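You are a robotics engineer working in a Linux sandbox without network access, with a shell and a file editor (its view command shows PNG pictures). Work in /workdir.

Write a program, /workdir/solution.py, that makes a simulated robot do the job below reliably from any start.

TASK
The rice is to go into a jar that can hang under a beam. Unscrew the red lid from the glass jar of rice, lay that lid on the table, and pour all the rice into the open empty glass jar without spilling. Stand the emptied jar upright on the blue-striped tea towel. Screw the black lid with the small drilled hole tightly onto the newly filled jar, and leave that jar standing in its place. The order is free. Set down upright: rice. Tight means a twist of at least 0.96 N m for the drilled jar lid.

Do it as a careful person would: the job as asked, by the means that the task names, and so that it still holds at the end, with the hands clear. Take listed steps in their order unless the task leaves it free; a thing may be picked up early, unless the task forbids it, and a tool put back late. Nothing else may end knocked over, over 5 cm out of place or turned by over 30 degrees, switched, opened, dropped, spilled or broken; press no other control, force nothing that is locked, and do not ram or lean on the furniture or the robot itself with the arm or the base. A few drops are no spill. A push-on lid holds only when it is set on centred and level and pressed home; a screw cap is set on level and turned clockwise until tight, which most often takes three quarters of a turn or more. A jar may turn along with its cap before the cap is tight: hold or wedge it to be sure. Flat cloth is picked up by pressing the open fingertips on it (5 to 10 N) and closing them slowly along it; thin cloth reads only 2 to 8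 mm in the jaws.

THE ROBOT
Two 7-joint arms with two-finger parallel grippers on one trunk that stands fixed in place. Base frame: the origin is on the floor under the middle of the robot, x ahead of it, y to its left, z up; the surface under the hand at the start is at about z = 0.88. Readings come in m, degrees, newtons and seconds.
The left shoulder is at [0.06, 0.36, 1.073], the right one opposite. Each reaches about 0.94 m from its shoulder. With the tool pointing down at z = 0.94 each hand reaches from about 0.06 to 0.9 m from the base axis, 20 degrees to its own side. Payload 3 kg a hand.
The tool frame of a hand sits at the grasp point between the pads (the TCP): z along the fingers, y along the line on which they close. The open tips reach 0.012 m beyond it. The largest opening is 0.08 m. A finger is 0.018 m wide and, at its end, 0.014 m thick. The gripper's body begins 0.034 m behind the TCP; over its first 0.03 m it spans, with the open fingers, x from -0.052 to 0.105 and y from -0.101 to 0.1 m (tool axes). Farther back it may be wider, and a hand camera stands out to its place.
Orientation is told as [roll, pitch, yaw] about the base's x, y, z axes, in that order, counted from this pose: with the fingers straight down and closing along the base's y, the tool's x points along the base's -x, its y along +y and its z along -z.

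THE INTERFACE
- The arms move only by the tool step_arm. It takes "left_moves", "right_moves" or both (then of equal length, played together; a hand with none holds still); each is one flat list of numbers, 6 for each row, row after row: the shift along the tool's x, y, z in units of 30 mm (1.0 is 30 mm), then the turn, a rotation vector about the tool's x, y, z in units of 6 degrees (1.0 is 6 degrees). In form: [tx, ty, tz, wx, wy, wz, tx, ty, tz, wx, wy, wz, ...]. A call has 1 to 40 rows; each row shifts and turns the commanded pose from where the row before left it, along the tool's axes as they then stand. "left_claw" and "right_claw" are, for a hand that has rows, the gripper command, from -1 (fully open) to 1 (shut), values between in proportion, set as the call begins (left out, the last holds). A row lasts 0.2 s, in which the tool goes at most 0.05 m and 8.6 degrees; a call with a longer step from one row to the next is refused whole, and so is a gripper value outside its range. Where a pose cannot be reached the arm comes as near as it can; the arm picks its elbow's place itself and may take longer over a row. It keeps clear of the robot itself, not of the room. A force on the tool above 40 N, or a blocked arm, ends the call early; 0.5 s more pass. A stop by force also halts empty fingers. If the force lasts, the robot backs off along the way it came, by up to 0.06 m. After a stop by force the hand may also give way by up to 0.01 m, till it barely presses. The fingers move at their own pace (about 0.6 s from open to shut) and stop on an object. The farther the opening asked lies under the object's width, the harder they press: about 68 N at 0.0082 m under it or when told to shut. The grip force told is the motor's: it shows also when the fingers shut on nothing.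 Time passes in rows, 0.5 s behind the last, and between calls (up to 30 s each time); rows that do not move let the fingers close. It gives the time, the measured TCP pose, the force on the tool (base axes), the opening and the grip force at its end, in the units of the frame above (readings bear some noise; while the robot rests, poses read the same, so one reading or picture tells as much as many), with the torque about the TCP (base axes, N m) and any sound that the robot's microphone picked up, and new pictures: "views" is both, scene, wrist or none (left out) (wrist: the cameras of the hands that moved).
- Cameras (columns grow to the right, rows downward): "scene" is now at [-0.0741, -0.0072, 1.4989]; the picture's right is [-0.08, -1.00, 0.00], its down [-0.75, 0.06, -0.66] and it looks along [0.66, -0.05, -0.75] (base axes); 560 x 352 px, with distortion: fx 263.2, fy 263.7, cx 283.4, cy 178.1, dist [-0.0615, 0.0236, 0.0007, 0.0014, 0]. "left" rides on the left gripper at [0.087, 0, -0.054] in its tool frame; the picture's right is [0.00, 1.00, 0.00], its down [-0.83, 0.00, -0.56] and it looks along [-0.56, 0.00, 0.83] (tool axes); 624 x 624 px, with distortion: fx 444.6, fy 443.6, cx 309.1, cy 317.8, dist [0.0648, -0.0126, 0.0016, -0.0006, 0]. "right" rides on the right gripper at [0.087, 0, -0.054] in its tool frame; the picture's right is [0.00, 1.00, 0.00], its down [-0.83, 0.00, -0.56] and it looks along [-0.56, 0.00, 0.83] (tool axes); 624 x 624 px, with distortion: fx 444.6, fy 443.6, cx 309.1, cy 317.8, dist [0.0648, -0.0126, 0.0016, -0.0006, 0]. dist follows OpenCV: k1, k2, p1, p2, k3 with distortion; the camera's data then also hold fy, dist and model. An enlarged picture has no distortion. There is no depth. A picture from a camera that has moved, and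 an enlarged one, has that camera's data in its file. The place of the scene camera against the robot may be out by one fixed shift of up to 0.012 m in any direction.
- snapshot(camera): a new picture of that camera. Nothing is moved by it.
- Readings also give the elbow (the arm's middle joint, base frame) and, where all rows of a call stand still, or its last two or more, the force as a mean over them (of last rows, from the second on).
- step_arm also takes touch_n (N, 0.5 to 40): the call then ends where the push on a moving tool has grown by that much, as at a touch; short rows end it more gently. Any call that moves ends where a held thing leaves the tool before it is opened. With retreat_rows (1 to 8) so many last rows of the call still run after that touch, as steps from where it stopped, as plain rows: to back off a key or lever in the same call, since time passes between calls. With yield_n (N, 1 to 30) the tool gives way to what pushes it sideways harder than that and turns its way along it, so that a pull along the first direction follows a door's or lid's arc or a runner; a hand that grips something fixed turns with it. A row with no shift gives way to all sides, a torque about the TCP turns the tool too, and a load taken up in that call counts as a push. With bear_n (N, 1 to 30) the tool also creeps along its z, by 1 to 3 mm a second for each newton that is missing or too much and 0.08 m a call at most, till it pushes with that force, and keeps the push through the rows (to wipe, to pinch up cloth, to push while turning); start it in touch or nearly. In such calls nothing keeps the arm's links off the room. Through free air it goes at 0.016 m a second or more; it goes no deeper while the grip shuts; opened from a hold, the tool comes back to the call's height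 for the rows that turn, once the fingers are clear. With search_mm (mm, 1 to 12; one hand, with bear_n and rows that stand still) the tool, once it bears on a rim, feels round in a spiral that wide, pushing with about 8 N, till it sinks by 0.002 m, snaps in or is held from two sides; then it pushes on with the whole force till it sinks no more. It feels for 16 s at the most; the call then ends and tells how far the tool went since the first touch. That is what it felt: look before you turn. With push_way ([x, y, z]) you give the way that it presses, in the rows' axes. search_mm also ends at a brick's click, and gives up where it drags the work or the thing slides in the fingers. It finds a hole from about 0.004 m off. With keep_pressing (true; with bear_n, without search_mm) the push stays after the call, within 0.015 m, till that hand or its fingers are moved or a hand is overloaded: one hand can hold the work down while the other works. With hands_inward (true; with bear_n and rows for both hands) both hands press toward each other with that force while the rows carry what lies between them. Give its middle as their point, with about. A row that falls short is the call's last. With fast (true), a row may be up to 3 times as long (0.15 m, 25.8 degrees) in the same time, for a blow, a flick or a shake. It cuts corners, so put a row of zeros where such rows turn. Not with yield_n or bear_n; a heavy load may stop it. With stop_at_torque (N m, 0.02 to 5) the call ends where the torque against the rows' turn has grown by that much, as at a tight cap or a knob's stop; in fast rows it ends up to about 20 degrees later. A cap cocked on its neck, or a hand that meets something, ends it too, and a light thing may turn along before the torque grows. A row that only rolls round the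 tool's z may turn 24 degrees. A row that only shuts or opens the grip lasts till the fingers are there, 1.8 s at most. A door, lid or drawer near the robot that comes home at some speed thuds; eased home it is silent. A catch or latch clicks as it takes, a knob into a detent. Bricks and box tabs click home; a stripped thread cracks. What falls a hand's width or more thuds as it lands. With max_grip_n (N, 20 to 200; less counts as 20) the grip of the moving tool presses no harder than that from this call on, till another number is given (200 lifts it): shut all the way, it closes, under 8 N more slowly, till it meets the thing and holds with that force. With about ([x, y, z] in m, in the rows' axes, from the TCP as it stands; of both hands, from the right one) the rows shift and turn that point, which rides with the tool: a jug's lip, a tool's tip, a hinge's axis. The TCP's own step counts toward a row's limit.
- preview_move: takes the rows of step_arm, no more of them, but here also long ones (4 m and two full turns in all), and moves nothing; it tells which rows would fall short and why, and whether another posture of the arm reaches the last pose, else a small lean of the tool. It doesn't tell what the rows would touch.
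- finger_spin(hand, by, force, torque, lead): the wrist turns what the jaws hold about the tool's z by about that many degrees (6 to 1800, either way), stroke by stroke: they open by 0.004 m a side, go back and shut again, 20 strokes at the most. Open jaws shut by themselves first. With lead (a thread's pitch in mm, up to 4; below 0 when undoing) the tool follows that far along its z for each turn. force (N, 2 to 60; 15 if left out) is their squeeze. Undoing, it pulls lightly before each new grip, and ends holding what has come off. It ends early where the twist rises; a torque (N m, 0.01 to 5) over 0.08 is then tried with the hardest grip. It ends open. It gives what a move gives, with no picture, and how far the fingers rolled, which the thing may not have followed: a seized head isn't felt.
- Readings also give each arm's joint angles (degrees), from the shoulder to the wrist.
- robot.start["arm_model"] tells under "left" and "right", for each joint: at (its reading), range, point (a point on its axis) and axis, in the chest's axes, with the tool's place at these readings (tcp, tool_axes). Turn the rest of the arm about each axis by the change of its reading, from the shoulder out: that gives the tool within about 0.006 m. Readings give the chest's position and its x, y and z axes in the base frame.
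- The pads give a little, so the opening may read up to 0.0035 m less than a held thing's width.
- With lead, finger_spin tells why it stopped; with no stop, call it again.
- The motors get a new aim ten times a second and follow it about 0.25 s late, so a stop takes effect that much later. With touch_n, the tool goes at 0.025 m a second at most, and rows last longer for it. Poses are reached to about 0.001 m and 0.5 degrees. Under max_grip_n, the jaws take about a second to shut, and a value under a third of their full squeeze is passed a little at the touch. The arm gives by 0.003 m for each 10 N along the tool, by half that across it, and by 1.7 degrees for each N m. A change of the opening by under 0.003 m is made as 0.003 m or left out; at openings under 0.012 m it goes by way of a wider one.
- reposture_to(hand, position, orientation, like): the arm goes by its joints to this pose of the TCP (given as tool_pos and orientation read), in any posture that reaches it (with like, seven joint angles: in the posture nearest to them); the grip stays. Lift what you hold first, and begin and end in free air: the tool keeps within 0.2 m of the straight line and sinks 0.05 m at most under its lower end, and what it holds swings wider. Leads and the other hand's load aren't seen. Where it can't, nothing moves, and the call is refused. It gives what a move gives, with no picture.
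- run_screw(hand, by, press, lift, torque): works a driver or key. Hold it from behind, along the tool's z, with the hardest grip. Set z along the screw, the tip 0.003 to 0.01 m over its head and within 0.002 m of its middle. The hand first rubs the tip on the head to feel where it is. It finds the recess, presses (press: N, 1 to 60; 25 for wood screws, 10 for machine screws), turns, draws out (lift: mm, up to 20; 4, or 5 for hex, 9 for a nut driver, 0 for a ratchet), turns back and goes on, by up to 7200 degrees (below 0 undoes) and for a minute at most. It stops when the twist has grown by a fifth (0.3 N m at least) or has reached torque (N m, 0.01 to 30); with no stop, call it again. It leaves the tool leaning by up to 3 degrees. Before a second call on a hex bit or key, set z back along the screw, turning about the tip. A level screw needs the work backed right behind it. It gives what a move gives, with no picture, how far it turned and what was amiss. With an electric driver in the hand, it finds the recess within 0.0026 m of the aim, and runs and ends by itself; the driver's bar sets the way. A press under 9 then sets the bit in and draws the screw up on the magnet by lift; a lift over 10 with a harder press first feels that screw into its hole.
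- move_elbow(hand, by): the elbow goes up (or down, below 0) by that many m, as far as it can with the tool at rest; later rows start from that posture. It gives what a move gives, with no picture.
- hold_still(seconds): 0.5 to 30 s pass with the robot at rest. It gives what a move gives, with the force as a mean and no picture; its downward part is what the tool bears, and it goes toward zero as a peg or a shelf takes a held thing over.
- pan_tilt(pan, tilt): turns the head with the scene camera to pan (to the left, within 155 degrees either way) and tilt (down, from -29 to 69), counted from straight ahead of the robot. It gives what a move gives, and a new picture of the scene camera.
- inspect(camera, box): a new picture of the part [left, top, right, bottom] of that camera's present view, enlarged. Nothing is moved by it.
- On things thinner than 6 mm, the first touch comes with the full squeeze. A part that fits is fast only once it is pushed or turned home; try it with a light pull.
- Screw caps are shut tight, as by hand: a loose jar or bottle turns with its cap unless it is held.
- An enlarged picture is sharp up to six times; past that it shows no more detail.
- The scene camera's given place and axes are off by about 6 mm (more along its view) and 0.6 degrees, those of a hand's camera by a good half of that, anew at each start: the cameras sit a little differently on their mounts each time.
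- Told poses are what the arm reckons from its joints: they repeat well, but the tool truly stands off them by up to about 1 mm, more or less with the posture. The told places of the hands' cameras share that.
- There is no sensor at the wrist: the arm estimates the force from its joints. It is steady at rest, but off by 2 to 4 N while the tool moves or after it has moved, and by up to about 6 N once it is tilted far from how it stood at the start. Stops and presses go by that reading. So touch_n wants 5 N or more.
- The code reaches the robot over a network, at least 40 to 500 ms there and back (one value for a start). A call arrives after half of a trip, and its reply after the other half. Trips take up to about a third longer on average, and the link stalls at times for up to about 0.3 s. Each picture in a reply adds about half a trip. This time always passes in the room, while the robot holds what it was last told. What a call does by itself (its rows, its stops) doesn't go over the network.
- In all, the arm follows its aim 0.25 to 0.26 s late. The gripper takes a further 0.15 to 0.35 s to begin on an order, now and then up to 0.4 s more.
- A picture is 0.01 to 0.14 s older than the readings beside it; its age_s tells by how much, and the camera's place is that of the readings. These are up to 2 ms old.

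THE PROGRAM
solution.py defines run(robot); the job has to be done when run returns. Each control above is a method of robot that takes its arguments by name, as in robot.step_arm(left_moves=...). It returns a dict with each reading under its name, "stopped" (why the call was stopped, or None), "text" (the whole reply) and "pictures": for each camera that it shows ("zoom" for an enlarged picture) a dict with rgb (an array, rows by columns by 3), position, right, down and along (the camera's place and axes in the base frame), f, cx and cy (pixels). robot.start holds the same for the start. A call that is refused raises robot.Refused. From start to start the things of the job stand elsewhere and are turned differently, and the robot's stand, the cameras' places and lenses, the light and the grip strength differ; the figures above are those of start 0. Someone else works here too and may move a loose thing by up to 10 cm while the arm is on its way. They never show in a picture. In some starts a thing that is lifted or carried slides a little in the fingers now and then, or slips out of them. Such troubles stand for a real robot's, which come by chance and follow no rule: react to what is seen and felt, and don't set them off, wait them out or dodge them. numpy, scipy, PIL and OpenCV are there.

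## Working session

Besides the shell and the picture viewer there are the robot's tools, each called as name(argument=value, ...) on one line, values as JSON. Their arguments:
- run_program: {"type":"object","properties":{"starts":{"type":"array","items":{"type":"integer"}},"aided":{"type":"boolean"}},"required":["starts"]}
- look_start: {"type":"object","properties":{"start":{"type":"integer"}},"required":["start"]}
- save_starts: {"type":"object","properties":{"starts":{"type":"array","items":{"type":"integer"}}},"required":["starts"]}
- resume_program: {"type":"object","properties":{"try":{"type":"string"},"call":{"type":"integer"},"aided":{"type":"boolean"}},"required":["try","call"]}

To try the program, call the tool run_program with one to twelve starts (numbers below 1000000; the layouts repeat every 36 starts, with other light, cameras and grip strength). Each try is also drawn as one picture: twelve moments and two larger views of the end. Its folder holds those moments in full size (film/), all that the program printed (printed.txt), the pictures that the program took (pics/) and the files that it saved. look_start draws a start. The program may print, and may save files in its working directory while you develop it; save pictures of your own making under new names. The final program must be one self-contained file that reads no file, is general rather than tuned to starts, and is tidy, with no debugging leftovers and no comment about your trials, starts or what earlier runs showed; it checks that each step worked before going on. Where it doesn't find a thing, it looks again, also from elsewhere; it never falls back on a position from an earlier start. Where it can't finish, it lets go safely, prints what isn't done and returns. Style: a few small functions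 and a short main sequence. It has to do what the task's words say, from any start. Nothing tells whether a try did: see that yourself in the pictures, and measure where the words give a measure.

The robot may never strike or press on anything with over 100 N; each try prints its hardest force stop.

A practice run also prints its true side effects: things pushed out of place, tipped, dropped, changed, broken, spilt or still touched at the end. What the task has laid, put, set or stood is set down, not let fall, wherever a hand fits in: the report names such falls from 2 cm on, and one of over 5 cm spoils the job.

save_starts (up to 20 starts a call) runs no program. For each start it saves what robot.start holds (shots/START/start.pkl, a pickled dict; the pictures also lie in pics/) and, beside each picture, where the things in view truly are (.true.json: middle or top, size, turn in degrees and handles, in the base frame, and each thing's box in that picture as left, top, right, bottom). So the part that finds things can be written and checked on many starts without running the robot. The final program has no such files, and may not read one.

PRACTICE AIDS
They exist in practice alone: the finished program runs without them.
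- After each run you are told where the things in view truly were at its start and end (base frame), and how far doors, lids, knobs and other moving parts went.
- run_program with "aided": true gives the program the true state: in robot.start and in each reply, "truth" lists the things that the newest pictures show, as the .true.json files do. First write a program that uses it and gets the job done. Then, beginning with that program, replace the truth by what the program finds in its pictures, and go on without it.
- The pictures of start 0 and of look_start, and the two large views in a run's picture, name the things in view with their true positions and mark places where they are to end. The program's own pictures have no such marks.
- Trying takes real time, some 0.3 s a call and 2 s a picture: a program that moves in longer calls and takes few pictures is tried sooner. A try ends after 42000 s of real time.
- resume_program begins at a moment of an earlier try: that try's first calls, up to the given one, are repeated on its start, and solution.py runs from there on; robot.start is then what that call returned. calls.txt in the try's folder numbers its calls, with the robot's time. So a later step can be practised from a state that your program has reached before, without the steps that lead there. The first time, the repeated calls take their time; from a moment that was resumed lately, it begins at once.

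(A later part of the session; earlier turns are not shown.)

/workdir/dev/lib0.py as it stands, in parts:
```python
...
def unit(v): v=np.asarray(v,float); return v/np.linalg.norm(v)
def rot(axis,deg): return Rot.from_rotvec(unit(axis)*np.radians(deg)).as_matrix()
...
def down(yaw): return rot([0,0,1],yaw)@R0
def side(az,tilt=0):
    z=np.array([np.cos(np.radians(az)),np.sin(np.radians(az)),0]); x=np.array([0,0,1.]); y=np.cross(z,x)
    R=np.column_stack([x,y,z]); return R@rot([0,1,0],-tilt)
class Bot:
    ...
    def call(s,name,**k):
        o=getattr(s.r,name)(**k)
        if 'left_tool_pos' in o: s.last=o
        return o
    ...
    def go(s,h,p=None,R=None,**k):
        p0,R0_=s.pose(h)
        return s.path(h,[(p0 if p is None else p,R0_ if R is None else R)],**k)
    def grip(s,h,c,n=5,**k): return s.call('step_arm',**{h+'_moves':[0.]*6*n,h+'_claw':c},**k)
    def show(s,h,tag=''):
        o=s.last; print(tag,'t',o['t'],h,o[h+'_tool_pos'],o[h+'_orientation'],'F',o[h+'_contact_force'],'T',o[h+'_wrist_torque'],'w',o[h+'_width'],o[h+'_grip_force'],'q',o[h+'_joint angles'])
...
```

run_program(starts=[0], aided=true)

```text
start 0: the program ran to its end; ended at 17 s after 12 calls; force stops 0; side effects: none; picture: runs/003_start0/film.png
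truly, at the start (base frame, m): rice jar middle [0.339, -0.392, 0.942], turned 103.0 degrees; jam jar middle [0.226, -0.087, 0.942], turned -48.0 degrees; tea towel middle [0.672, 0.15, 0.881], its own corners [[0.488, 0.279, 0.882], [0.486, 0.036, 0.881], [0.847, 0.027, 0.882], [0.85, 0.27, 0.882]], 100% lying open; jar lid middle [0.339, -0.392, 1.001], turned 103.0 degrees; gear slider middle [0.564, -0.64, 1.133], slid to 0.0 (shut 0.0, open 0.01); drill driver chuck middle [0.613, -0.555, 1.098], turned to 0.0 degrees (shut 0.0, open 360.0); drill driver direction switch middle [0.568, -0.626, 1.062], slid to 0.004 (shut -0.004, open 0.004); drill driver trigger middle [0.58, -0.613, 1.043], slid to -0.0 (shut 0.0, open 0.009); drill driver middle [0.56, -0.636, 1.017], turned 55.0 degrees
truly, at the end (base frame, m): rice jar middle [0.339, -0.392, 0.942], turned 103.0 degrees; jam jar middle [0.226, -0.087, 0.942], turned -48.0 degrees; tea towel middle [0.672, 0.15, 0.881], its own corners [[0.488, 0.279, 0.882], [0.486, 0.036, 0.881], [0.847, 0.027, 0.882], [0.85, 0.27, 0.882]], 100% lying open; jar lid middle [0.339, -0.392, 1.001], turned 103.0 degrees; drilled jar lid middle [0.34, 0.09, 0.885], turned -90.0 degrees; drill driver chuck middle [0.613, -0.555, 1.098], turned to 0.0 degrees (shut 0.0, open 360.0); drill driver direction switch middle [0.568, -0.626, 1.062], slid to 0.004 (shut -0.004, open 0.004); wood screw middle [0.503, -0.45, 0.887], turned -29.0 degrees; wood screw middle [0.514, -0.449, 0.887], turned 16.0 degrees; drill driver trigger middle [0.58, -0.613, 1.043], slid to -0.0 (shut 0.0, open 0.009); drill driver middle [0.56, -0.636, 1.017], turned 55.0 degrees; wood screw middle [0.529, -0.45, 0.887], turned -19.0 degrees; screw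 tin middle [0.53, -0.45, 0.888], turned -90.0 degrees; wood screw middle [0.547, -0.449, 0.887], turned 166.0 degrees; timber block middle [0.54, -0.26, 0.902], turned -86.0 degrees; wood screw middle [0.557, -0.45, 0.887], turned -149.0 degrees
truly, parts that move: gear slider slides from 0 (shut) to 10 (open) mm: 0 at the start, 0 to 0 on the way, 0 at the end; drill driver chuck turns from 0 (shut) to 360 (open) degrees: 0 at the start, 0 to 0 on the way, 0 at the end; drill driver direction switch slides from -4 (shut) to 4 (open) mm: 4 at the start, 4 to 4 on the way, 4 at the end; drill driver trigger slides from 0 (shut) to 9 (open) mm: -0 at the start, -0 to -0 on the way, -0 at the end; drill driver battery release turns from 0 (shut) to 10 (open) degrees: -0 at the start, -0 to -0 on the way, -0 at the end
, {'name': 'wood screw', 'centre': [0.529, -0.45, 0.887], 'size': [0.01, 0.01, 0.031], 'yaw': -19.0, 'tilt': 83, 'foot_top_z': [0.879, 0.895]}, {'name': 'screw tin', 'centre': [0.53, -0.45, 0.888], 'size': [0.096, 0.096, 0.016], 'yaw': -90.0, 'tilt': 0, 'foot_top_z': [0.88, 0.896]}, {'name': 'wood screw', 'centre': [0.547, -0.449, 0.887], 'size': [0.01, 0.01, 0.031], 'yaw': 166.0, 'tilt': 83, 'foot_top_z': [0.879, 0.895]}, {'name': 'wood screw', 'centre': [0.557, -0.45, 0.887], 'size': [0.01, 0.01, 0.031], 'yaw': -149.0, 'tilt': 83, 'foot_top_z': [0.879, 0.895]}, {'name': 'timber block', 'centre': [0.54, -0.26, 0.902], 'size': [0.2, 0.09, 0.045], 'yaw': -86.0, 'tilt': 0, 'foot_top_z': [0.88, 0.925]}, {'name': 'drill driver chuck', 'centre': [0.613, -0.555, 1.098], 'moves': 'turns', 'axis': [0.5, 0.87, 0.0], 'pivot': [0.61, -0.561, 1.098], 'now': 0.0, 'shut_open': [0.0, 360.0]}, {'name': 'drill driver trigger', 'centre': [0.58, -0.613, 1.043], 'moves': 'slides',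 'axis': [-0.5, -0.87, 0.0], 'now': -0.0, 'shut_open': [0.0, 0.009]}, {'name': 'drill driver', 'centre': [0.56, -0.636, 1.017], 'size': [0.227, 0.081, 0.144], 'yaw': 55.0, 'tilt': 90, 'foot_top_z': [0.904, 1.131]}, {'name': 'gear slider', 'centre': [0.564, -0.64, 1.133], 'handles': [[0.564, -0.64, 1.134]], 'moves': 'slides', 'axis': [0.5, 0.87, 0.0], 'now': 0.0, 'shut_open': [0.0, 0.01]}, {'name': 'drill driver battery release', 'centre': [0.602, -0.574, 0.91], 'handles': [[0.604, -0.57, 0.914]], 'moves': 'turns', 'axis': [0.87, -0.5, 0.0], 'pivot': [0.601, -0.575, 0.892], 'now': -0.0, 'shut_open': [0.0, 10.0]}], 'pictures': {}}
 t 5.5 left [0.2261, -0.087, 1.1997] [-0.1, -0.1, -30.2] F [-1.0, 0.5, 0.1] T [-0.03, 0.04, 0.18] w 0.0801 0.0 q [47.5, -16.5, 19.3, 116.5, 5.5, 78.9, 34.8]
 t 6.9 left [0.2255, -0.0862, 1.0604] [-0.1, 0.1, -29.6] F [0.0, -0.4, 0.5] T [0.01, 0.13, -0.02] w 0.0801 0.1 q [47.1, -12.3, 21.6, 133.1, 5.5, 58.5, 35.7]
 t 11.0 left [0.3404, 0.0893, 0.9602] [-0.1, 0.1, -0.1] F [-1.1, -0.2, 1.1] T [0.04, -0.05, -0.02] w 0.0801 0.1 q [36.2, -17.4, 8.2, 155.7, 3.9, 41.6, 41.0]
 t 14.0 left [0.3393, 0.1505, 1.1001] [-0.2, 0.0, 90.2] F [-0.7, 0.1, 0.4] T [0.09, 0.05, -0.08] w 0.0801 0.1 q [14.2, -39.8, 19.8, 148.9, 13.2, 69.5, 115.2]
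{'position': array([-0.0668,  0.017 ,  1.5129]), 'right': array([ 0.172 , -0.9851,  0.    ]), 'down': array([-0.6331, -0.1105, -0.7662]), 'along': array([ 0.7547,  0.1318, -0.6427]), 'f': 450.5, 'cx': 339.6, 'cy': 207.2, 'age_s': 0.042, 'rgb': (350, 560, 3)}
```

```bash
cd /workdir; ls runs/003_start0 runs/003_start0/*/; cut -c1-600 runs/003_start0/printed.txt | head -40; cat runs/003_start0/calls.txt | cut -c1-200
```

```text
runs/003_start0:
calls.txt
film
film.png
pics
printed.txt
solution.py

runs/003_start0/film/:
00_0s.png
01_0s.png
02_6s.png
03_6s.png
04_11s.png
05_11s.png
06_15s.png
07_15s.png
08_17s.png
09_17s.png
10_17s.png
11_17s.png

runs/003_start0/pics/:
000_left.json
000_left.png
000_right.json
000_right.png
000_scene.json
000_scene.png
001_right.json
001_right.png
004_left.json
004_left.png
006_left.json
006_left.png
008_left.json
008_left.png
011_scene.json
011_scene.png
012_zoom.json
012_zoom.png
013_scene.json
013_scene.png
014_zoom.json
014_zoom.png
<class 'list'> [{'name': 'rice jar', 'centre': [0.339, -0.392, 0.942], 'size': [0.072, 0.072, 0.125], 'yaw': 103.0, 'tilt': 0, 'foot_top_z': [0.88, 1.005]}, {'name': 'jam jar', 'centre': [0.226, -0.087, 0.942], 'size': [0.072, 0.072, 0.125], 'yaw': -48.0, 'tilt': 0, 'foot_top_z': [0.88, 1.005]}, {'name': 'tea towe
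['Refused', 'start']
 t 2.0 right [0.3391, -0.3922, 1.0594] [0.0, 0.1, 0.0] F [-0.4, 0.6, 1.2] T [-0.07, -0.08, 0.13] w 0.0801 0.0 q [0.7, -51.2, -6.8, 163.2, -5.7, 68.0, -1.4]
t: 2.0
left_tool_pos: [0.4098, 0.0265, 1.3394]
left_orientation: [0.0, 0.0, 0.0]
left_contact_force: [-0.3, 0.0, 0.6]
left_wrist_torque: [-0.02, -0.05, -0.02]
left_width: 0.0801
left_grip_force: 0.0
left_joint angles: [36.3, -9.2, 6.4, 89.1, 1.1, 100.0, 42.8]
left_elbow: [0.079, 0.3339, 1.398]
right_tool_pos: [0.3391, -0.3922, 1.0594]
right_orientation: [0.0, 0.1, 0.0]
right_contact_force: [-0.4, 0.6, 1.2]
right_wrist_torque: [-0.07, -0.08, 0.13]
right_width: 0.0801
right_grip_force: 0.0
right_joint angles: [0.7, -51.2, -6.8, 163.2, -5.7, 68.0, -1.4]
right_elbow: [-0.1351, -0.372, 1.3351]
right joints allow a turn about the tool's z of: [180.0, -260.0]
chest position: [-0.0001, -0.0, 1.0728]
chest axes: [[1.0, 0.0, 0.0], [0.0, 1.0, -0.0001], [0.0, 0.0001, 1.0]]
head pan, tilt: [-4.6, 48.4]
{'stopped': None, 'text': 'right hand would fall short: row 2 (row 2: the arm is stretched; short by 0.131 m and 0.0 degrees; no clear posture reaches the last pose from here)', 'right hand would fall short': 'row 2 (row 2: the arm is stretched; short by 0.131 m and 0.0 degrees; no clear posture reaches the last pose from here)', 'truth': [{'name': 'rice jar', 'centre': [0.339, -0.392, 0.942], 'size': [0.072, 0.072, 0.125], 'yaw': 103.0, 'tilt': 0, 'foot_top_z': [0.88, 1.005]}, {'name': 'jam jar', 'centre': [0.226, -0.087, 0.942], 'size': [0.072, 0.072, 0.125], 'yaw': -48.0, 'tilt': 0, 'foot_t
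 t 5.5 left [0.2261, -0.087, 1.1997] [-0.1, -0.1, -30.2] F [-1.0, 0.5, 0.1] T [-0.03, 0.04, 0.18] w 0.0801 0.0 q [47.5, -16.5, 19.3, 116.5, 5.5, 78.9, 34.8]
 t 6.9 left [0.2255, -0.0862, 1.0604] [-0.1, 0.1, -29.6] F [0.0, -0.4, 0.5] T [0.01, 0.13, -0.02] w 0.0801 0.1 q [47.1, -12.3, 21.6, 133.1, 5.5, 58.5, 35.7]
 t 11.0 left [0.3404, 0.0893, 0.9602] [-0.1, 0.1, -0.1] F [-1.1, -0.2, 1.1] T [0.04, -0.05, -0.02] w 0.0801 0.1 q [36.2, -17.4, 8.2, 155.7, 3.9, 41.6, 41.0]
 t 14.0 left [0.3393, 0.1505, 1.1001] [-0.2, 0.0, 90.2] F [-0.7, 0.1, 0.4] T [0.09, 0.05, -0.08] w 0.0801 0.1 q [14.2, -39.8, 19.8, 148.9, 13.2, 69.5, 115.2]
{'position': array([-0.0668,  0.017 ,  1.5129]), 'right': array([ 0.172 , -0.9851,  0.    ]), 'down': array([-0.6331, -0.1105, -0.7662]), 'along': array([ 0.7547,  0.1318, -0.6427]), 'f': 450.5, 'cx': 339.6, 'cy': 207.2, 'age_s': 0.042, 'rgb': (350, 560, 3)}
1 2.0 s step_arm
2 2.0 s preview_move
3 3.4 s step_arm
4 5.5 s step_arm
5 6.9 s step_arm
6 9.1 s step_arm
7 11.0 s step_arm
8 14.0 s step_arm
9 15.2 s pan_tilt
10 15.3 s inspect
11 16.7 s pan_tilt
12 16.8 s inspect
```

```bash
cd /workdir; cat > dev/tile.py <<'E'
import sys,cv2,numpy as np
# usage: tile.py out cols size files...
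out,cols,sz=sys.argv[1],int(sys.argv[2]),int(sys.argv[3]); ims=[]
for f in sys.argv[4:]:
    im=cv2.imread(f); k=sz/im.shape[1]; im=cv2.resize(im,None,fx=k,fy=k,interpolation=cv2.INTER_AREA if k<1 else cv2.INTER_CUBIC)
    cv2.putText(im,f.split('/')[-1][:-4],(4,14),0,.5,(0,255,255),1); ims.append(im)
rows=[]
for i in range(0,len(ims),cols):
    g=ims[i:i+cols]; H=max(a.shape[0] for a in g); r=np.zeros((H,sz*cols,3),np.uint8)
    for j,a in enumerate(g): r[:a.shape[0],j*sz:j*sz+a.shape[1]]=a[:,:sz]
    rows.append(r)
cv2.imwrite(out,np.vstack(rows))
E
P=runs/003_start0/pics; python3 dev/tile.py dev/v.png 3 560 $P/001_right.png $P/004_left.png $P/006_left.png $P/008_left.png $P/011_scene.png $P/014_zoom.png
```

```text
(no output)
```

View /workdir/dev/v.png

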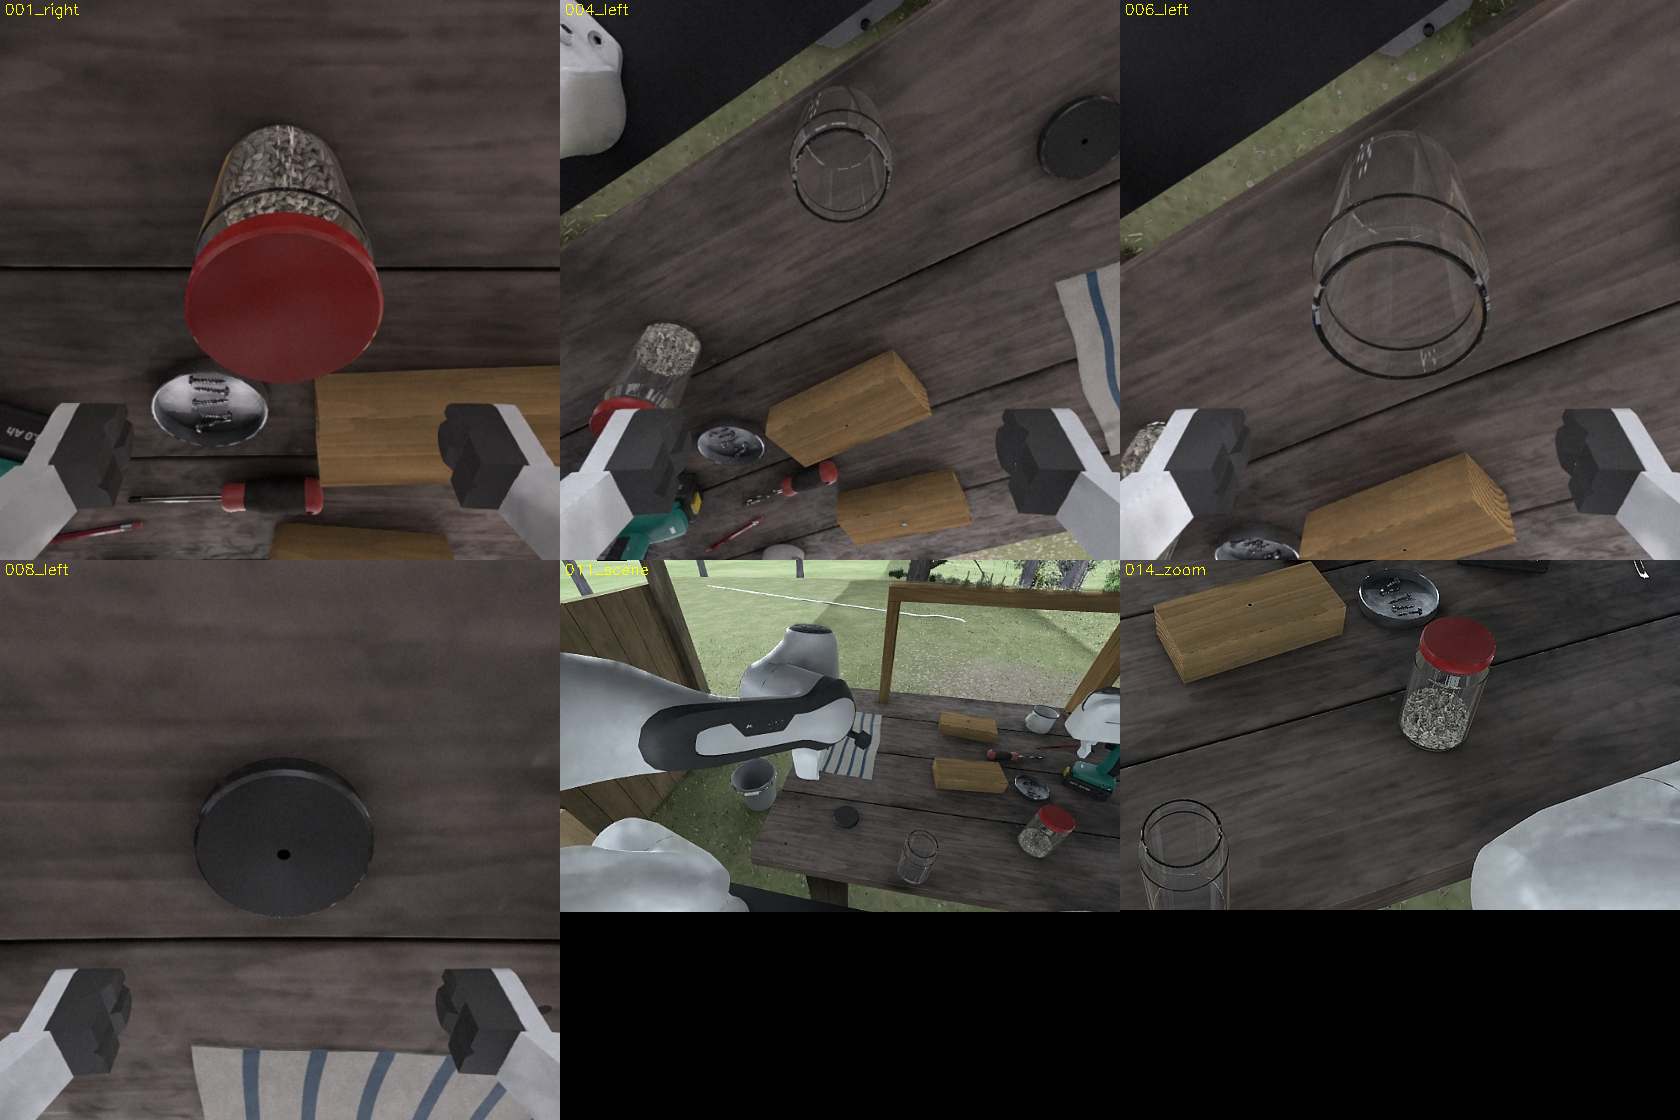

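```bash
cd /workdir; cat > dev/kin0.py <<'E'
class Arm:
    def __init__(s,start,h):
        m=start['arm_model'][h]; c=np.array(start['chest position'])
        s.at=np.radians(m['at']); s.lim=np.radians(m['range']); s.pt=np.array(m['point'])+c
        s.ax=np.array([unit(a) for a in m['axis']]); s.tcp=np.array(m['tcp'])+c; s.R=np.array(m['tool_axes']).T
        s.K=[np.array([[0,-a[2],a[1]],[a[2],0,-a[0]],[-a[1],a[0],0]]) for a in s.ax]
    def fk(s,q):
        R=np.eye(3); t=np.zeros(3); P=[];A=[]
        for i in range(7):
            P.append(R@s.pt[i]+t); A.append(R@s.ax[i]); d=q[i]-s.at[i]
            Ri=np.eye(3)+np.sin(d)*s.K[i]+(1-np.cos(d))*s.K[i]@s.K[i]
            t=t+R@(s.pt[i]-Ri@s.pt[i]); R=R@Ri
        return R@s.tcp+t,R@s.R,np.array(P),np.array(A)
    def ik(s,p,R,q,it=100):
        q=np.array(q,float)
        for _ in range(it):
            p0,R0_,P,A=s.fk(q); e=np.r_[p-p0,.3*Rot.from_matrix(R@R0_.T).as_rotvec()]
            if np.abs(e).max()<2e-4: return q
            J=np.vstack([np.cross(A,p0-P).T,.3*A.T]); dq=J.T@np.linalg.solve(J@J.T+1e-4*np.eye(6),e)
            q=np.clip(q+dq*min(1,.3/np.abs(dq).max()),s.lim[:,0],s.lim[:,1])
        return None
E
cat > dev/t1.py <<'E'
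exec(open('dev/lib0.py').read()); exec(open('dev/kin0.py').read())
np.set_printoptions(precision=3,suppress=True,linewidth=150)
st=pickle.load(open('shots/0/start.pkl','rb')); L=Arm(st,'left')
print(L.fk(np.radians([14.2, -39.8, 19.8, 148.9, 13.2, 69.5, 115.2]))[0])
rng=np.random.default_rng(0)
def best(p,R,n=40):
    out=[]
    for i in range(n):
        q=L.ik(np.array(p),R,rng.uniform(L.lim[:,0],L.lim[:,1])*np.array([.7,.8,.7,1,1,1,1]))
        if q is None: continue
        _,_,P,A=L.fk(q)
        if P[3][2]<1.1 or P[4][2]<.98: continue
        out.append((np.degrees(np.minimum(q-L.lim[:,0],L.lim[:,1]-q).min()),np.degrees(q).round(0),P[3],P[4]))
    out.sort(key=lambda a:-a[0]); return out[:2]
for p in ([.35,-.1,.935],[.35,-.35,.935],[.67,.2,.935],[.82,.25,.935]):
  for az in (-120,-90,-60,-30,0,30):
    for b in best(p,side(az))[:1]: print(p,az,round(b[0]),*b[1:])
E
python3 dev/t1.py
```

```text
[0.339 0.15  1.101]
[0.35, -0.1, 0.935] -120 44 [ 19.  26.  18. 130.  91.  81.  25.] [0.249 0.269 1.323] [0.421 0.098 1.015]
[0.35, -0.1, 0.935] -90 34 [-29.  49.  71. 140. 118.  42.  -8.] [0.323 0.419 1.258] [0.362 0.107 1.022]
[0.35, -0.1, 0.935] -60 0 [ -37.  -56.  109.  150. -164.   66.   48.] [-0.116  0.131  1.226] [0.19  0.047 0.994]
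[0.35, -0.1, 0.935] -30 31 [ -42.  -36.  116.  143. -128.   53.    6.] [-0.05   0.16   1.306] [ 0.166 -0.005  1.023]
[0.35, -0.1, 0.935] 0 41 [  72.   23.    8.  133. -102.   88.  -24.] [0.113 0.168 1.331] [ 0.143 -0.064  1.015]
[0.35, -0.1, 0.935] 30 63 [ 67.  36.  15. 111. -78. 108. -30.] [0.139 0.121 1.281] [ 0.148 -0.165  1.011]
[0.35, -0.35, 0.935] -120 52 [ 55.  47.   1.  90. 109.  72.  40.] [0.225 0.124 1.228] [ 0.405 -0.143  1.003]
[0.35, -0.35, 0.935] -90 29 [ 25.  51.  45.  99. 135.  40.  -0.] [0.292 0.189 1.225] [ 0.35  -0.143  1.023]
[0.35, -0.35, 0.935] -60 4 [ 109.   49.  -44.  102. -160.   45.   18.] [0.025 0.078 1.234] [ 0.223 -0.184  1.019]
[0.35, -0.35, 0.935] -30 51 [ 102.   48.  -32.   96. -113.   50.  -24.] [0.042 0.076 1.234] [ 0.189 -0.216  1.016]
[0.35, -0.35, 0.935] 0 44 [ 86.  55.  -5.  76. -92.  82. -48.] [0.09  0.055 1.185] [ 0.143 -0.284  0.994]
[0.67, 0.2, 0.935] -120 42 [ -3.  57.  -3.  71.  68. 117.  45.] [0.37  0.378 1.174] [0.719 0.411 0.997]
[0.67, 0.2, 0.935] -90 59 [-11.  40.   7. 104.  83.  89.  37.] [0.322 0.4   1.264] [0.617 0.407 1.005]
[0.67, 0.2, 0.935] -60 52 [-50.  44.  54. 122.  99.  49.  17.] [0.275 0.513 1.265] [0.544 0.366 1.019]
[0.67, 0.2, 0.935] -30 17 [-67.  78.  75. 125. 147.  32. -52.] [0.254 0.619 1.115] [0.525 0.363 0.99 ]
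[0.67, 0.2, 0.935] 0 16 [  85.   49.  -63.  129. -148.   48.   25.] [0.155 0.103 1.251] [0.463 0.163 1.015]
[0.67, 0.2, 0.935] 30 50 [  49.   29.  -21.  124. -112.   68.  -22.] [0.228 0.211 1.31 ] [0.475 0.125 1.017]
[0.82, 0.25, 0.935] -90 31 [-10.  68.   3.  55.  83.  96.  58.] [0.38  0.41  1.117] [0.746 0.457 0.982]
[0.82, 0.25, 0.935] -60 49 [-23.  50.  25.  89.  96.  60.  37.] [0.342 0.441 1.217] [0.67  0.403 1.005]
[0.82, 0.25, 0.935] -30 28 [-32.  49.  41.  99. 136.  42.   1.] [0.326 0.46  1.233] [0.64  0.352 1.023]
[0.82, 0.25, 0.935] 0 7 [-125.  -55.  128.  101. -157.   42.   25.] [0.277 0.159 1.211] [0.613 0.213 1.015]
[0.82, 0.25, 0.935] 30 45 [  30.   44.  -15.   97. -119.   58.  -28.] [0.31  0.241 1.246] [0.62  0.182 1.013]
```

```bash
cd /workdir; cat dev/lib0.py dev/kin0.py > solution.py; cat >> solution.py <<'E'
def txt(o): print([l for l in o['text'].split('\n') if not l.startswith(('left_','right_','chest','head','truth'))])
def run(robot):
    b=Bot(robot)
    jar=np.array([.291,.006,.88])
    R=side(-110); z=R[:,2]
    b.go('right',[.35,-.25,1.25],down(0))
    b.go('left',[.36,.2,1.25],down(-110)); b.show('left')
    b.go('left',jar-.09*z+[0,0,.15],R); b.show('left'); txt(b.last)
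    b.go('left',jar-.09*z+[0,0,.07],R,views='both'); b.show('left')
    o=b.go('left',jar-.09*z+[0,0,.02],R,touch_n=6,step=.004,views='scene'); b.show('left'); txt(o)
    b.go('left',jar-.09*z+[0,0,.055],R); b.show('left')
    b.go('left',jar-.02*z+[0,0,.055],R,views='wrist'); b.show('left')
    b.go('left',jar-.004*z+[0,0,.055],R,views='wrist',touch_n=6); b.show('left')
    o=b.grip('left',1,views='both'); b.show('left'); 
    b.go('right',jar+[0,0,.25],down(60)); b.show('right'); txt(b.last)
    b.go('right',jar+[0,0,.16],down(60),views='both'); b.show('right'); txt(b.last)
    b.go('right',jar+[0,0,.128],down(60),touch_n=6,views='both'); b.show('right'); txt(b.last)
    o=b.call('finger_spin',hand='right',by=-400,force=60,torque=3,lead=-3); b.show('right'); b.show('left'); txt(o)
    b.call('snapshot',camera='scene'); b.call('snapshot',camera='right'); b.call('snapshot',camera='left')
E
```

```text
(no output)
```

run_program(starts=[19])

```text
start 19: the program ran to its end; ended at 48 s after 17 calls; force stops 0; side effects: rice jar/cap is still touched; picture: runs/004_start19/film.png
truly, at the start (base frame, m): rice jar middle [0.291, 0.006, 0.942], turned 73.0 degrees; jam jar middle [0.468, -0.077, 0.942], turned -170.0 degrees; tea towel middle [0.722, 0.2, 0.881], its own corners [[0.538, 0.329, 0.882], [0.536, 0.086, 0.881], [0.897, 0.077, 0.882], [0.9, 0.32, 0.882]], 100% lying open; jar lid middle [0.291, 0.006, 1.001], turned 73.0 degrees
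truly, at the end (base frame, m): rice jar middle [0.29, 0.007, 0.947], turned 84.0 degrees; jam jar middle [0.468, -0.077, 0.942], turned -170.0 degrees; tea towel middle [0.722, 0.2, 0.881], its own corners [[0.538, 0.329, 0.882], [0.536, 0.086, 0.881], [0.897, 0.077, 0.882], [0.9, 0.32, 0.882]], 100% lying open; jar lid middle [0.29, 0.007, 1.006], turned 84.0 degrees; drilled jar lid middle [0.39, 0.14, 0.885], turned -90.0 degrees; timber block middle [0.59, -0.21, 0.902], turned -86.0 degrees
truly, parts that move: drill driver chuck turns from 0 (shut) to 360 (open) degrees: 0 at the start, 0 to 0 on the way, 0 at the end; gear slider slides from 0 (shut) to 10 (open) mm: 0 at the start, 0 to 0 on the way, 0 at the end
hed as far as the arm can: row 13 (row 13: joint 4, 7 at its end (1 is at the shoulder); short by 0.011 m and 7.0 degrees)', "left joints allow a turn about the tool's z of: [0.0, -320.0]"]
 t 10.1 left [0.342, 0.1414, 1.1372] [56.1, 31.8, -166.9] F [1.0, 1.7, 2.5] T [0.08, 0.25, -0.14] w 0.08 0.1 q [28.4, -61.9, 12.1, 173.7, 81.6, 25.7, -208.8]
 t 11.9 left [0.3423, 0.1397, 1.1372] [56.2, 32.3, -166.8] F [0.6, 0.8, 1.6] T [0.14, 0.19, -0.04] w 0.08 0.1 q [33.4, -60.8, 9.0, 173.8, 80.1, 21.1, -208.7]
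['t: 11.9', 'left hand out of reach, approached as far as the arm can: row 1 (row 1: joint 4, 7 at its end (1 is at the shoulder); short by 0.004 m and 1.0 degrees)', "left joints allow a turn about the tool's z of: [0.0, -330.0]"]
 t 12.8 left [0.3427, 0.1386, 1.1371] [56.2, 32.3, -167.3] F [1.7, 1.3, 1.6] T [0.06, 0.23, -0.09] w 0.08 0.2 q [36.3, -60.2, 6.5, 173.8, 78.2, 19.0, -208.4]
 t 13.6 left [0.3432, 0.1376, 1.1368] [56.2, 32.2, -167.8] F [1.3, 0.1, 2.7] T [0.25, 0.16, 0.05] w 0.08 0.1 q [39.1, -59.7, 4.0, 173.8, 76.3, 17.2, -208.0]
 t 14.5 left [0.3439, 0.1358, 1.1363] [56.2, 32.8, -167.8] F [-0.9, -0.1, 1.0] T [0.12, 0.02, 0.17] w 0.08 0.1 q [42.3, -58.9, 2.1, 173.7, 75.9, 14.1, -208.5]
 t 16.8 left [0.3437, 0.1356, 1.1362] [56.2, 32.8, -168.2] F [1.4, 0.1, 1.5] T [0.04, 0.14, -0.02] w 0.0 52.0 q [42.2, -59.0, 1.8, 173.7, 75.6, 14.5, -208.7]
 t 19.2 right [0.2912, 0.0061, 1.1297] [0.1, 0.1, 60.0] F [-1.5, 0.6, 0.9] T [0.13, -0.22, 0.11] w 0.08 0.1 q [34.6, -23.8, 20.3, 133.0, 8.7, 69.8, -9.7]
['t: 19.2', "right joints allow a turn about the tool's z of: [160.0, -210.0]"]
 t 20.4 right [0.2912, 0.0055, 1.0402] [0.1, 0.0, 59.9] F [-2.1, 1.6, 0.9] T [0.06, -0.41, 0.02] w 0.08 0.1 q [34.6, -19.1, 22.3, 142.5, 8.8, 55.6, -9.1]
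['t: 20.4', "right joints allow a turn about the tool's z of: [160.0, -210.0]"]
 t 22.4 right [0.2905, 0.0058, 1.0087] [-0.2, -0.3, 59.9] F [-1.5, -0.1, 0.7] T [0.22, -0.33, 0.24] w 0.08 0.0 q [34.4, -16.5, 23.3, 145.2, 8.1, 50.0, -8.3]
['t: 22.4', "right joints allow a turn about the tool's z of: [160.0, -210.0]"]
 t 47.6 right [0.2897, 0.0057, 1.0146] [0.2, 0.0, -109.8] F [-1.3, 1.3, -1.9] T [0.1, -0.23, 0.09] w 0.0664 58.3 q [57.4, -15.7, 0.4, 144.8, 0.0, 50.9, -192.3]
 t 47.6 left [0.3437, 0.1356, 1.1362] [56.2, 32.8, -168.2] F [0.3, 0.8, 0.8] T [0.01, 0.06, 0.0] w 0.0 52.3 q [42.3, -59.0, 1.8, 173.7, 75.6, 14.5, -208.7]
['t: 47.6', 'fingers rolled: -370.0', 'strokes: 3', 'stopped: it has come off its thread and is still held']
```

```bash
cd /workdir; sed -i "s/\[.36,.2,1.25\],down(-110))/[.36,.2,1.25],down(70))/" solution.py
```

```text
(no output)
```

run_program(starts=[19], aided=true)

```text
start 19: the program ran to its end; ended at 31 s after 16 calls; force stops 1, the hardest at 52 N; side effects: rice jar/cap is still touched; picture: runs/005_start19/film.png
truly, at the start (base frame, m): rice jar middle [0.291, 0.006, 0.942], turned 73.0 degrees; jam jar middle [0.468, -0.077, 0.942], turned -170.0 degrees; tea towel middle [0.722, 0.2, 0.881], its own corners [[0.538, 0.329, 0.882], [0.536, 0.086, 0.881], [0.897, 0.077, 0.882], [0.9, 0.32, 0.882]], 100% lying open; jar lid middle [0.291, 0.006, 1.001], turned 73.0 degrees
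truly, at the end (base frame, m): rice jar middle [0.29, 0.005, 0.947], turned -96.0 degrees; tea towel middle [0.722, 0.2, 0.881], its own corners [[0.538, 0.329, 0.882], [0.536, 0.086, 0.881], [0.897, 0.077, 0.882], [0.9, 0.32, 0.882]], 100% lying open; jar lid middle [0.29, 0.005, 1.006], turned -96.0 degrees; drilled jar lid middle [0.384, 0.107, 0.885], turned -87.0 degrees; timber block middle [0.59, -0.21, 0.902], turned -86.0 degrees
truly, parts that move: drill driver chuck turns from 0 (shut) to 360 (open) degrees: 0 at the start, 0 to 0 on the way, 0 at the end
, 82.5, 92.6, 16.5]
['t: 9.9', "left joints allow a turn about the tool's z of: [220.0, -100.0]", "stopped in row 4 (left hand): the force on the tool changed by as much as was asked; the commanded pose now lies on the row's line, as far along as the tool got"]
 t 10.8 left [0.3214, 0.0897, 0.9404] [-27.1, 88.1, 43.6] F [-0.2, 3.7, 23.0] T [0.98, -0.63, 0.14] w 0.08 0.1 q [16.7, 7.8, -4.0, 155.6, 83.4, 90.8, 15.6]
STOP stopped in row 2 (left hand): the force on the tool passed its limit at 52 N (the readings are from after the stop); the commanded pose is now the measured one
 t 11.8 left [0.3173, 0.0668, 0.9393] [-19.5, 86.7, 51.7] F [2.1, 3.8, 4.3] T [0.13, -0.05, 0.03] w 0.08 0.0 q [18.9, 6.7, -1.4, 156.2, 87.9, 87.6, 16.0]
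STOP stopped in row 1 (left hand): the force on the tool changed by as much as was asked; the commanded pose now lies on the row's line, as far along as the tool got
 t 13.0 left [0.3158, 0.0654, 0.9402] [-23.0, 87.4, 48.0] F [3.2, 3.8, 2.9] T [-0.03, 0.01, -0.07] w 0.08 0.0 q [18.8, 7.2, -1.3, 155.8, 88.0, 88.3, 15.9]
 t 15.5 left [0.3159, 0.0654, 0.9401] [-21.7, 87.3, 49.4] F [3.0, 3.4, 2.9] T [-0.02, -0.01, -0.07] w 0.0 51.7 q [18.8, 7.1, -1.3, 155.9, 88.0, 88.2, 16.0]
 t 18.0 right [0.2908, 0.006, 1.13] [0.1, 0.2, 60.0] F [-0.5, -0.3, 0.4] T [0.28, -0.21, 0.09] w 0.08 0.1 q [34.7, -23.8, 20.3, 132.9, 8.7, 70.0, -9.6]
['t: 18.0', "right joints allow a turn about the tool's z of: [160.0, -210.0]", 'stops so far: 1, the hardest at 52 N']
 t 19.2 right [0.2917, 0.0067, 1.04] [-0.2, -0.2, 59.9] F [-1.5, 0.7, 2.2] T [0.13, -0.29, 0.05] w 0.08 0.1 q [34.5, -19.0, 22.5, 142.4, 8.4, 55.4, -8.8]
['t: 19.2', "right joints allow a turn about the tool's z of: [160.0, -210.0]", 'stops so far: 1, the hardest at 52 N']
 t 21.2 right [0.291, 0.0058, 1.0081] [0.2, 0.2, 59.9] F [-1.2, -0.2, 1.6] T [0.32, -0.03, 0.11] w 0.08 0.0 q [34.4, -16.2, 23.1, 144.9, 8.4, 50.5, -8.6]
['t: 21.2', "right joints allow a turn about the tool's z of: [160.0, -210.0]", 'stops so far: 1, the hardest at 52 N']
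 t 30.3 right [0.2904, 0.0051, 1.0129] [0.0, 0.0, -109.9] F [-1.5, 0.0, -2.2] T [0.14, -0.12, 0.18] w 0.0664 57.6 q [57.6, -15.6, 0.1, 145.0, 0.1, 50.6, -192.4]
 t 30.3 left [0.3159, 0.0654, 0.9401] [-21.7, 87.3, 49.4] F [2.8, 3.3, 0.8] T [-0.22, -0.02, -0.11] w 0.0 51.8 q [18.8, 7.1, -1.3, 155.9, 88.0, 88.2, 16.0]
['t: 30.3', 'stops so far: 1, the hardest at 52 N', 'fingers rolled: -190.0', 'strokes: 2', 'stopped: it has come off its thread and is still held']
```

```bash
cd /workdir; head -12 runs/005_start19/printed.txt | cut -c1-260; P=runs/005_start19/pics; ls $P/*.png | tr '\n' ' '; python3 dev/tile.py dev/v.png 3 560 $(ls $P/*.png | sed -n '4,6p') runs/005_start19/film/0[345]*
```

```text
 t 4.2 left [0.3594, 0.2001, 1.2498] [-0.1, -0.2, 70.0] F [-2.3, -2.2, 0.7] T [0.17, -0.24, 0.11] w 0.08 0.1 q [-0.9, -41.6, 19.1, 127.7, 12.4, 92.2, 84.0]
 t 7.2 left [0.3219, 0.0894, 1.0314] [-179.1, 89.5, -109.2] F [1.8, 2.8, 2.1] T [-0.07, 0.01, 0.15] w 0.08 0.0 q [16.4, -8.4, -4.7, 158.5, 82.7, 94.0, 29.7]
['t: 7.2', "left joints allow a turn about the tool's z of: [230.0, -80.0]"]
 t 8.4 left [0.3213, 0.0911, 0.9498] [84.2, 89.9, 154.0] F [0.4, 4.3, 0.3] T [-0.2, 0.08, 0.26] w 0.08 0.0 q [16.3, 7.4, -4.3, 155.3, 82.5, 92.9, 17.3]
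STOP stopped in row 4 (left hand): the force on the tool changed by as much as was asked; the commanded pose now lies on the row's line, as far along as the tool got
 t 9.9 left [0.3217, 0.0912, 0.9426] [49.1, 89.6, 119.0] F [1.8, 3.5, 3.6] T [0.01, 0.02, 0.04] w 0.08 0.0 q [16.3, 8.6, -4.2, 155.0, 82.5, 92.6, 16.5]
['t: 9.9', "left joints allow a turn about the tool's z of: [220.0, -100.0]", "stopped in row 4 (left hand): the force on the tool changed by as much as was asked; the commanded pose now lies on the row's line, as far along as the tool got"]
 t 10.8 left [0.3214, 0.0897, 0.9404] [-27.1, 88.1, 43.6] F [-0.2, 3.7, 23.0] T [0.98, -0.63, 0.14] w 0.08 0.1 q [16.7, 7.8, -4.0, 155.6, 83.4, 90.8, 15.6]
STOP stopped in row 2 (left hand): the force on the tool passed its limit at 52 N (the readings are from after the stop); the commanded pose is now the measured one
 t 11.8 left [0.3173, 0.0668, 0.9393] [-19.5, 86.7, 51.7] F [2.1, 3.8, 4.3] T [0.13, -0.05, 0.03] w 0.08 0.0 q [18.9, 6.7, -1.4, 156.2, 87.9, 87.6, 16.0]
STOP stopped in row 1 (left hand): the force on the tool changed by as much as was asked; the commanded pose now lies on the row's line, as far along as the tool got
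 t 13.0 left [0.3158, 0.0654, 0.9402] [-23.0, 87.4, 48.0] F [3.2, 3.8, 2.9] T [-0.03, 0.01, -0.07] w 0.08 0.0 q [18.8, 7.2, -1.3, 155.8, 88.0, 88.3, 15.9]
runs/005_start19/pics/000_left.png runs/005_start19/pics/000_right.png runs/005_start19/pics/000_scene.png runs/005_start19/pics/005_left.png runs/005_start19/pics/005_scene.png runs/005_start19/pics/006_scene.png runs/005_start19/pics/008_left.png runs/005_start19/pics/009_left.png runs/005_start19/pics/010_left.png runs/005_start19/pics/010_scene.png runs/005_start19/pics/012_right.png runs/005_start19/pics/012_scene.png runs/005_start19/pics/013_right.png runs/005_start19/pics/013_scene.png runs/005_start19/pics/016_scene.png runs/005_start19/pics/017_right.png runs/005_start19/pics/018_left.png 
```

View /workdir/dev/v.png

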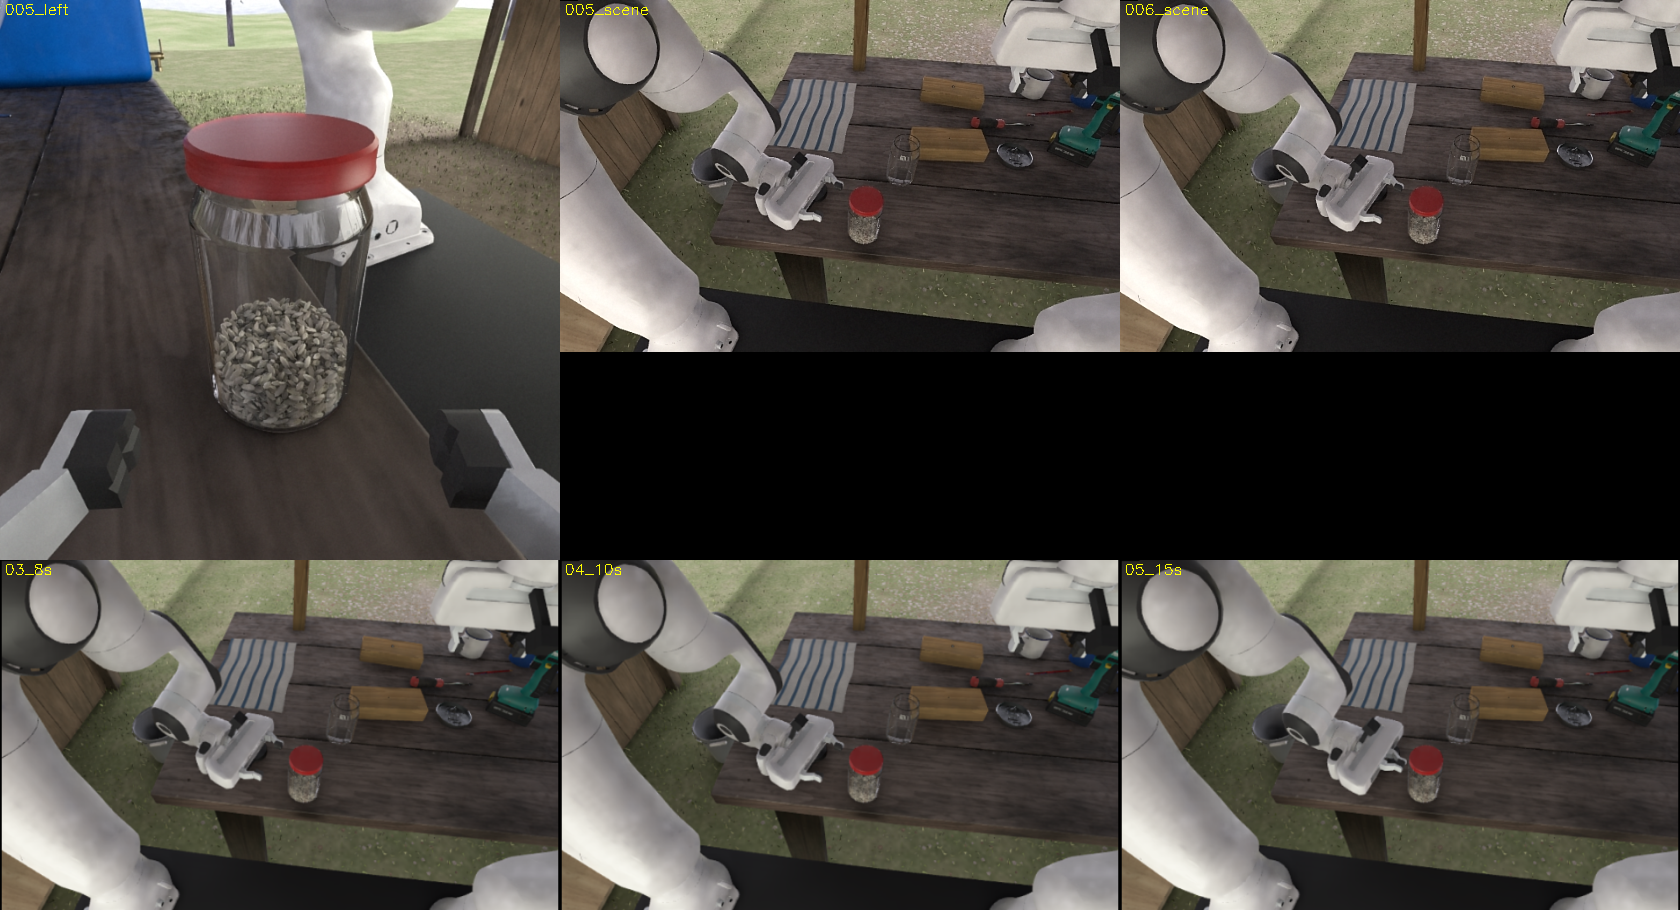

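```bash
cd /workdir; cat dev/lib0.py dev/kin0.py > solution.py; cat >> solution.py <<'E'
def txt(o): print([l for l in o['text'].split('\n') if not l.startswith(('left_','right_','chest','head','truth','t:','left joints','right joints'))])
def run(robot):
    b=Bot(robot)
    jar=np.array([.291,-.147,.88])
    b.go('right',[.35,-.35,1.25],down(0))
    b.go('left',[.3,.15,1.25],down(90)); b.show('left')
    b.go('left',[.25,.0,1.12],side(-90)); b.show('left')
    b.go('right',[.35,-.2,1.25],down(-90));
    b.go('right',[.35,-.15,1.15],down(90+0)@rot([0,1,0],-45)) if 0 else None
    b.call('pan_tilt',pan=0,tilt=45)
    b.go('left',[.3,-.1,1.15],side(-90)@rot([0,0,1],-45),views='scene'); b.show('left')
    b.call('inspect',camera='scene',box=[160,90,360,240])
    b.go('left',[.3,-.1,1.15],side(-90)@rot([0,0,1],135),views='scene',turn=8); b.show('left')
    b.call('inspect',camera='scene',box=[160,90,360,240])
E
```

```text
(no output)
```

run_program(starts=[6], aided=true)

```text
start 6: the program ran to its end; ended at 22 s after 9 calls; force stops 0; side effects: none; picture: runs/006_start6/film.png
truly, at the start (base frame, m): rice jar middle [0.291, -0.147, 0.942], turned -135.0 degrees; jam jar middle [0.34, 0.006, 0.942], turned -114.0 degrees; tea towel middle [0.672, 0.25, 0.881], its own corners [[0.488, 0.379, 0.882], [0.486, 0.136, 0.881], [0.847, 0.127, 0.882], [0.85, 0.37, 0.882]], 100% lying open; jar lid middle [0.291, -0.147, 1.001], turned -135.0 degrees; drill driver chuck middle [0.613, -0.455, 1.098], turned to 0.0 degrees (shut 0.0, open 360.0)
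truly, at the end (base frame, m): rice jar middle [0.291, -0.147, 0.942], turned -135.0 degrees; jam jar middle [0.34, 0.006, 0.942], turned -114.0 degrees; tea towel middle [0.672, 0.25, 0.881], its own corners [[0.488, 0.379, 0.882], [0.486, 0.136, 0.881], [0.847, 0.127, 0.882], [0.85, 0.37, 0.882]], 100% lying open; jar lid middle [0.291, -0.147, 1.001], turned -135.0 degrees; timber block middle [0.54, -0.16, 0.902], turned -86.0 degrees; drilled jar lid middle [0.34, 0.19, 0.885], turned -90.0 degrees; drill driver chuck middle [0.613, -0.455, 1.098], turned to 0.0 degrees (shut 0.0, open 360.0); wood screw middle [0.514, -0.349, 0.887], turned 16.0 degrees; wood screw middle [0.503, -0.35, 0.887], turned -29.0 degrees; gear slider middle [0.564, -0.54, 1.133], slid to 0.0 (shut 0.0, open 0.01); screw tin middle [0.53, -0.35, 0.888], turned -90.0 degrees; wood screw middle [0.529, -0.35, 0.887], turned -19.0 degrees; wood screw middle [0.547, -0.349, 0.887], turned 166.0 degrees; drill driver direction switch middle [0.568, -0.526, 1.062], slid to 0.004 (shut -0.004, open 0.004); drill driver trigger middle [0.58, -0.513, 1.043], slid to -0.0 (shut 0.0, open 0.009); wood screw middle [0.557, -0.35, 0.887], turned -149.0 degrees
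truly, parts that move: drill driver chuck turns from 0 (shut) to 360 (open) degrees: 0 at the start, 0 to 0 on the way, 0 at the end; gear slider slides from 0 (shut) to 10 (open) mm: 0 at the start, 0 to 0 on the way, 0 at the end; drill driver direction switch slides from -4 (shut) to 4 (open) mm: 4 at the start, 4 to 4 on the way, 4 at the end; drill driver trigger slides from 0 (shut) to 9 (open) mm: -0 at the start, -0 to -0 on the way, -0 at the end
 t 5.4 left [0.3001, 0.1505, 1.2487] [-0.3, -0.2, 90.4] F [1.6, -0.3, -0.8] T [0.28, 0.23, -0.03] w 0.0801 0.1 q [-3.2, -50.0, 26.6, 129.5, 19.9, 96.6, 107.5]
 t 8.8 left [0.2483, -0.0006, 1.1216] [104.9, 89.6, -165.5] F [3.6, 1.9, -2.1] T [0.26, 0.38, -0.29] w 0.0801 0.1 q [23.4, -46.6, 25.2, 172.4, 129.6, 68.6, 50.7]
 t 15.8 left [0.3, -0.1, 1.1503] [90.5, 44.9, -179.6] F [4.4, 2.9, -2.8] T [0.18, 0.33, -0.39] w 0.0801 0.1 q [26.9, -23.4, 24.9, 151.0, 132.3, 58.9, 87.4]
 t 21.2 left [0.3019, -0.1, 1.149] [92.0, -78.8, 177.7] F [3.8, 2.6, -2.8] T [0.27, 0.39, -0.37] w 0.0801 0.1 q [137.7, -71.0, -75.1, 135.8, 163.7, 6.3, 118.9]
```

```bash
cd /workdir; P=runs/006_start6/pics; python3 dev/tile.py dev/v.png 2 700 $(ls $P/*.png | tail -4)
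```

```text
(no output)
```

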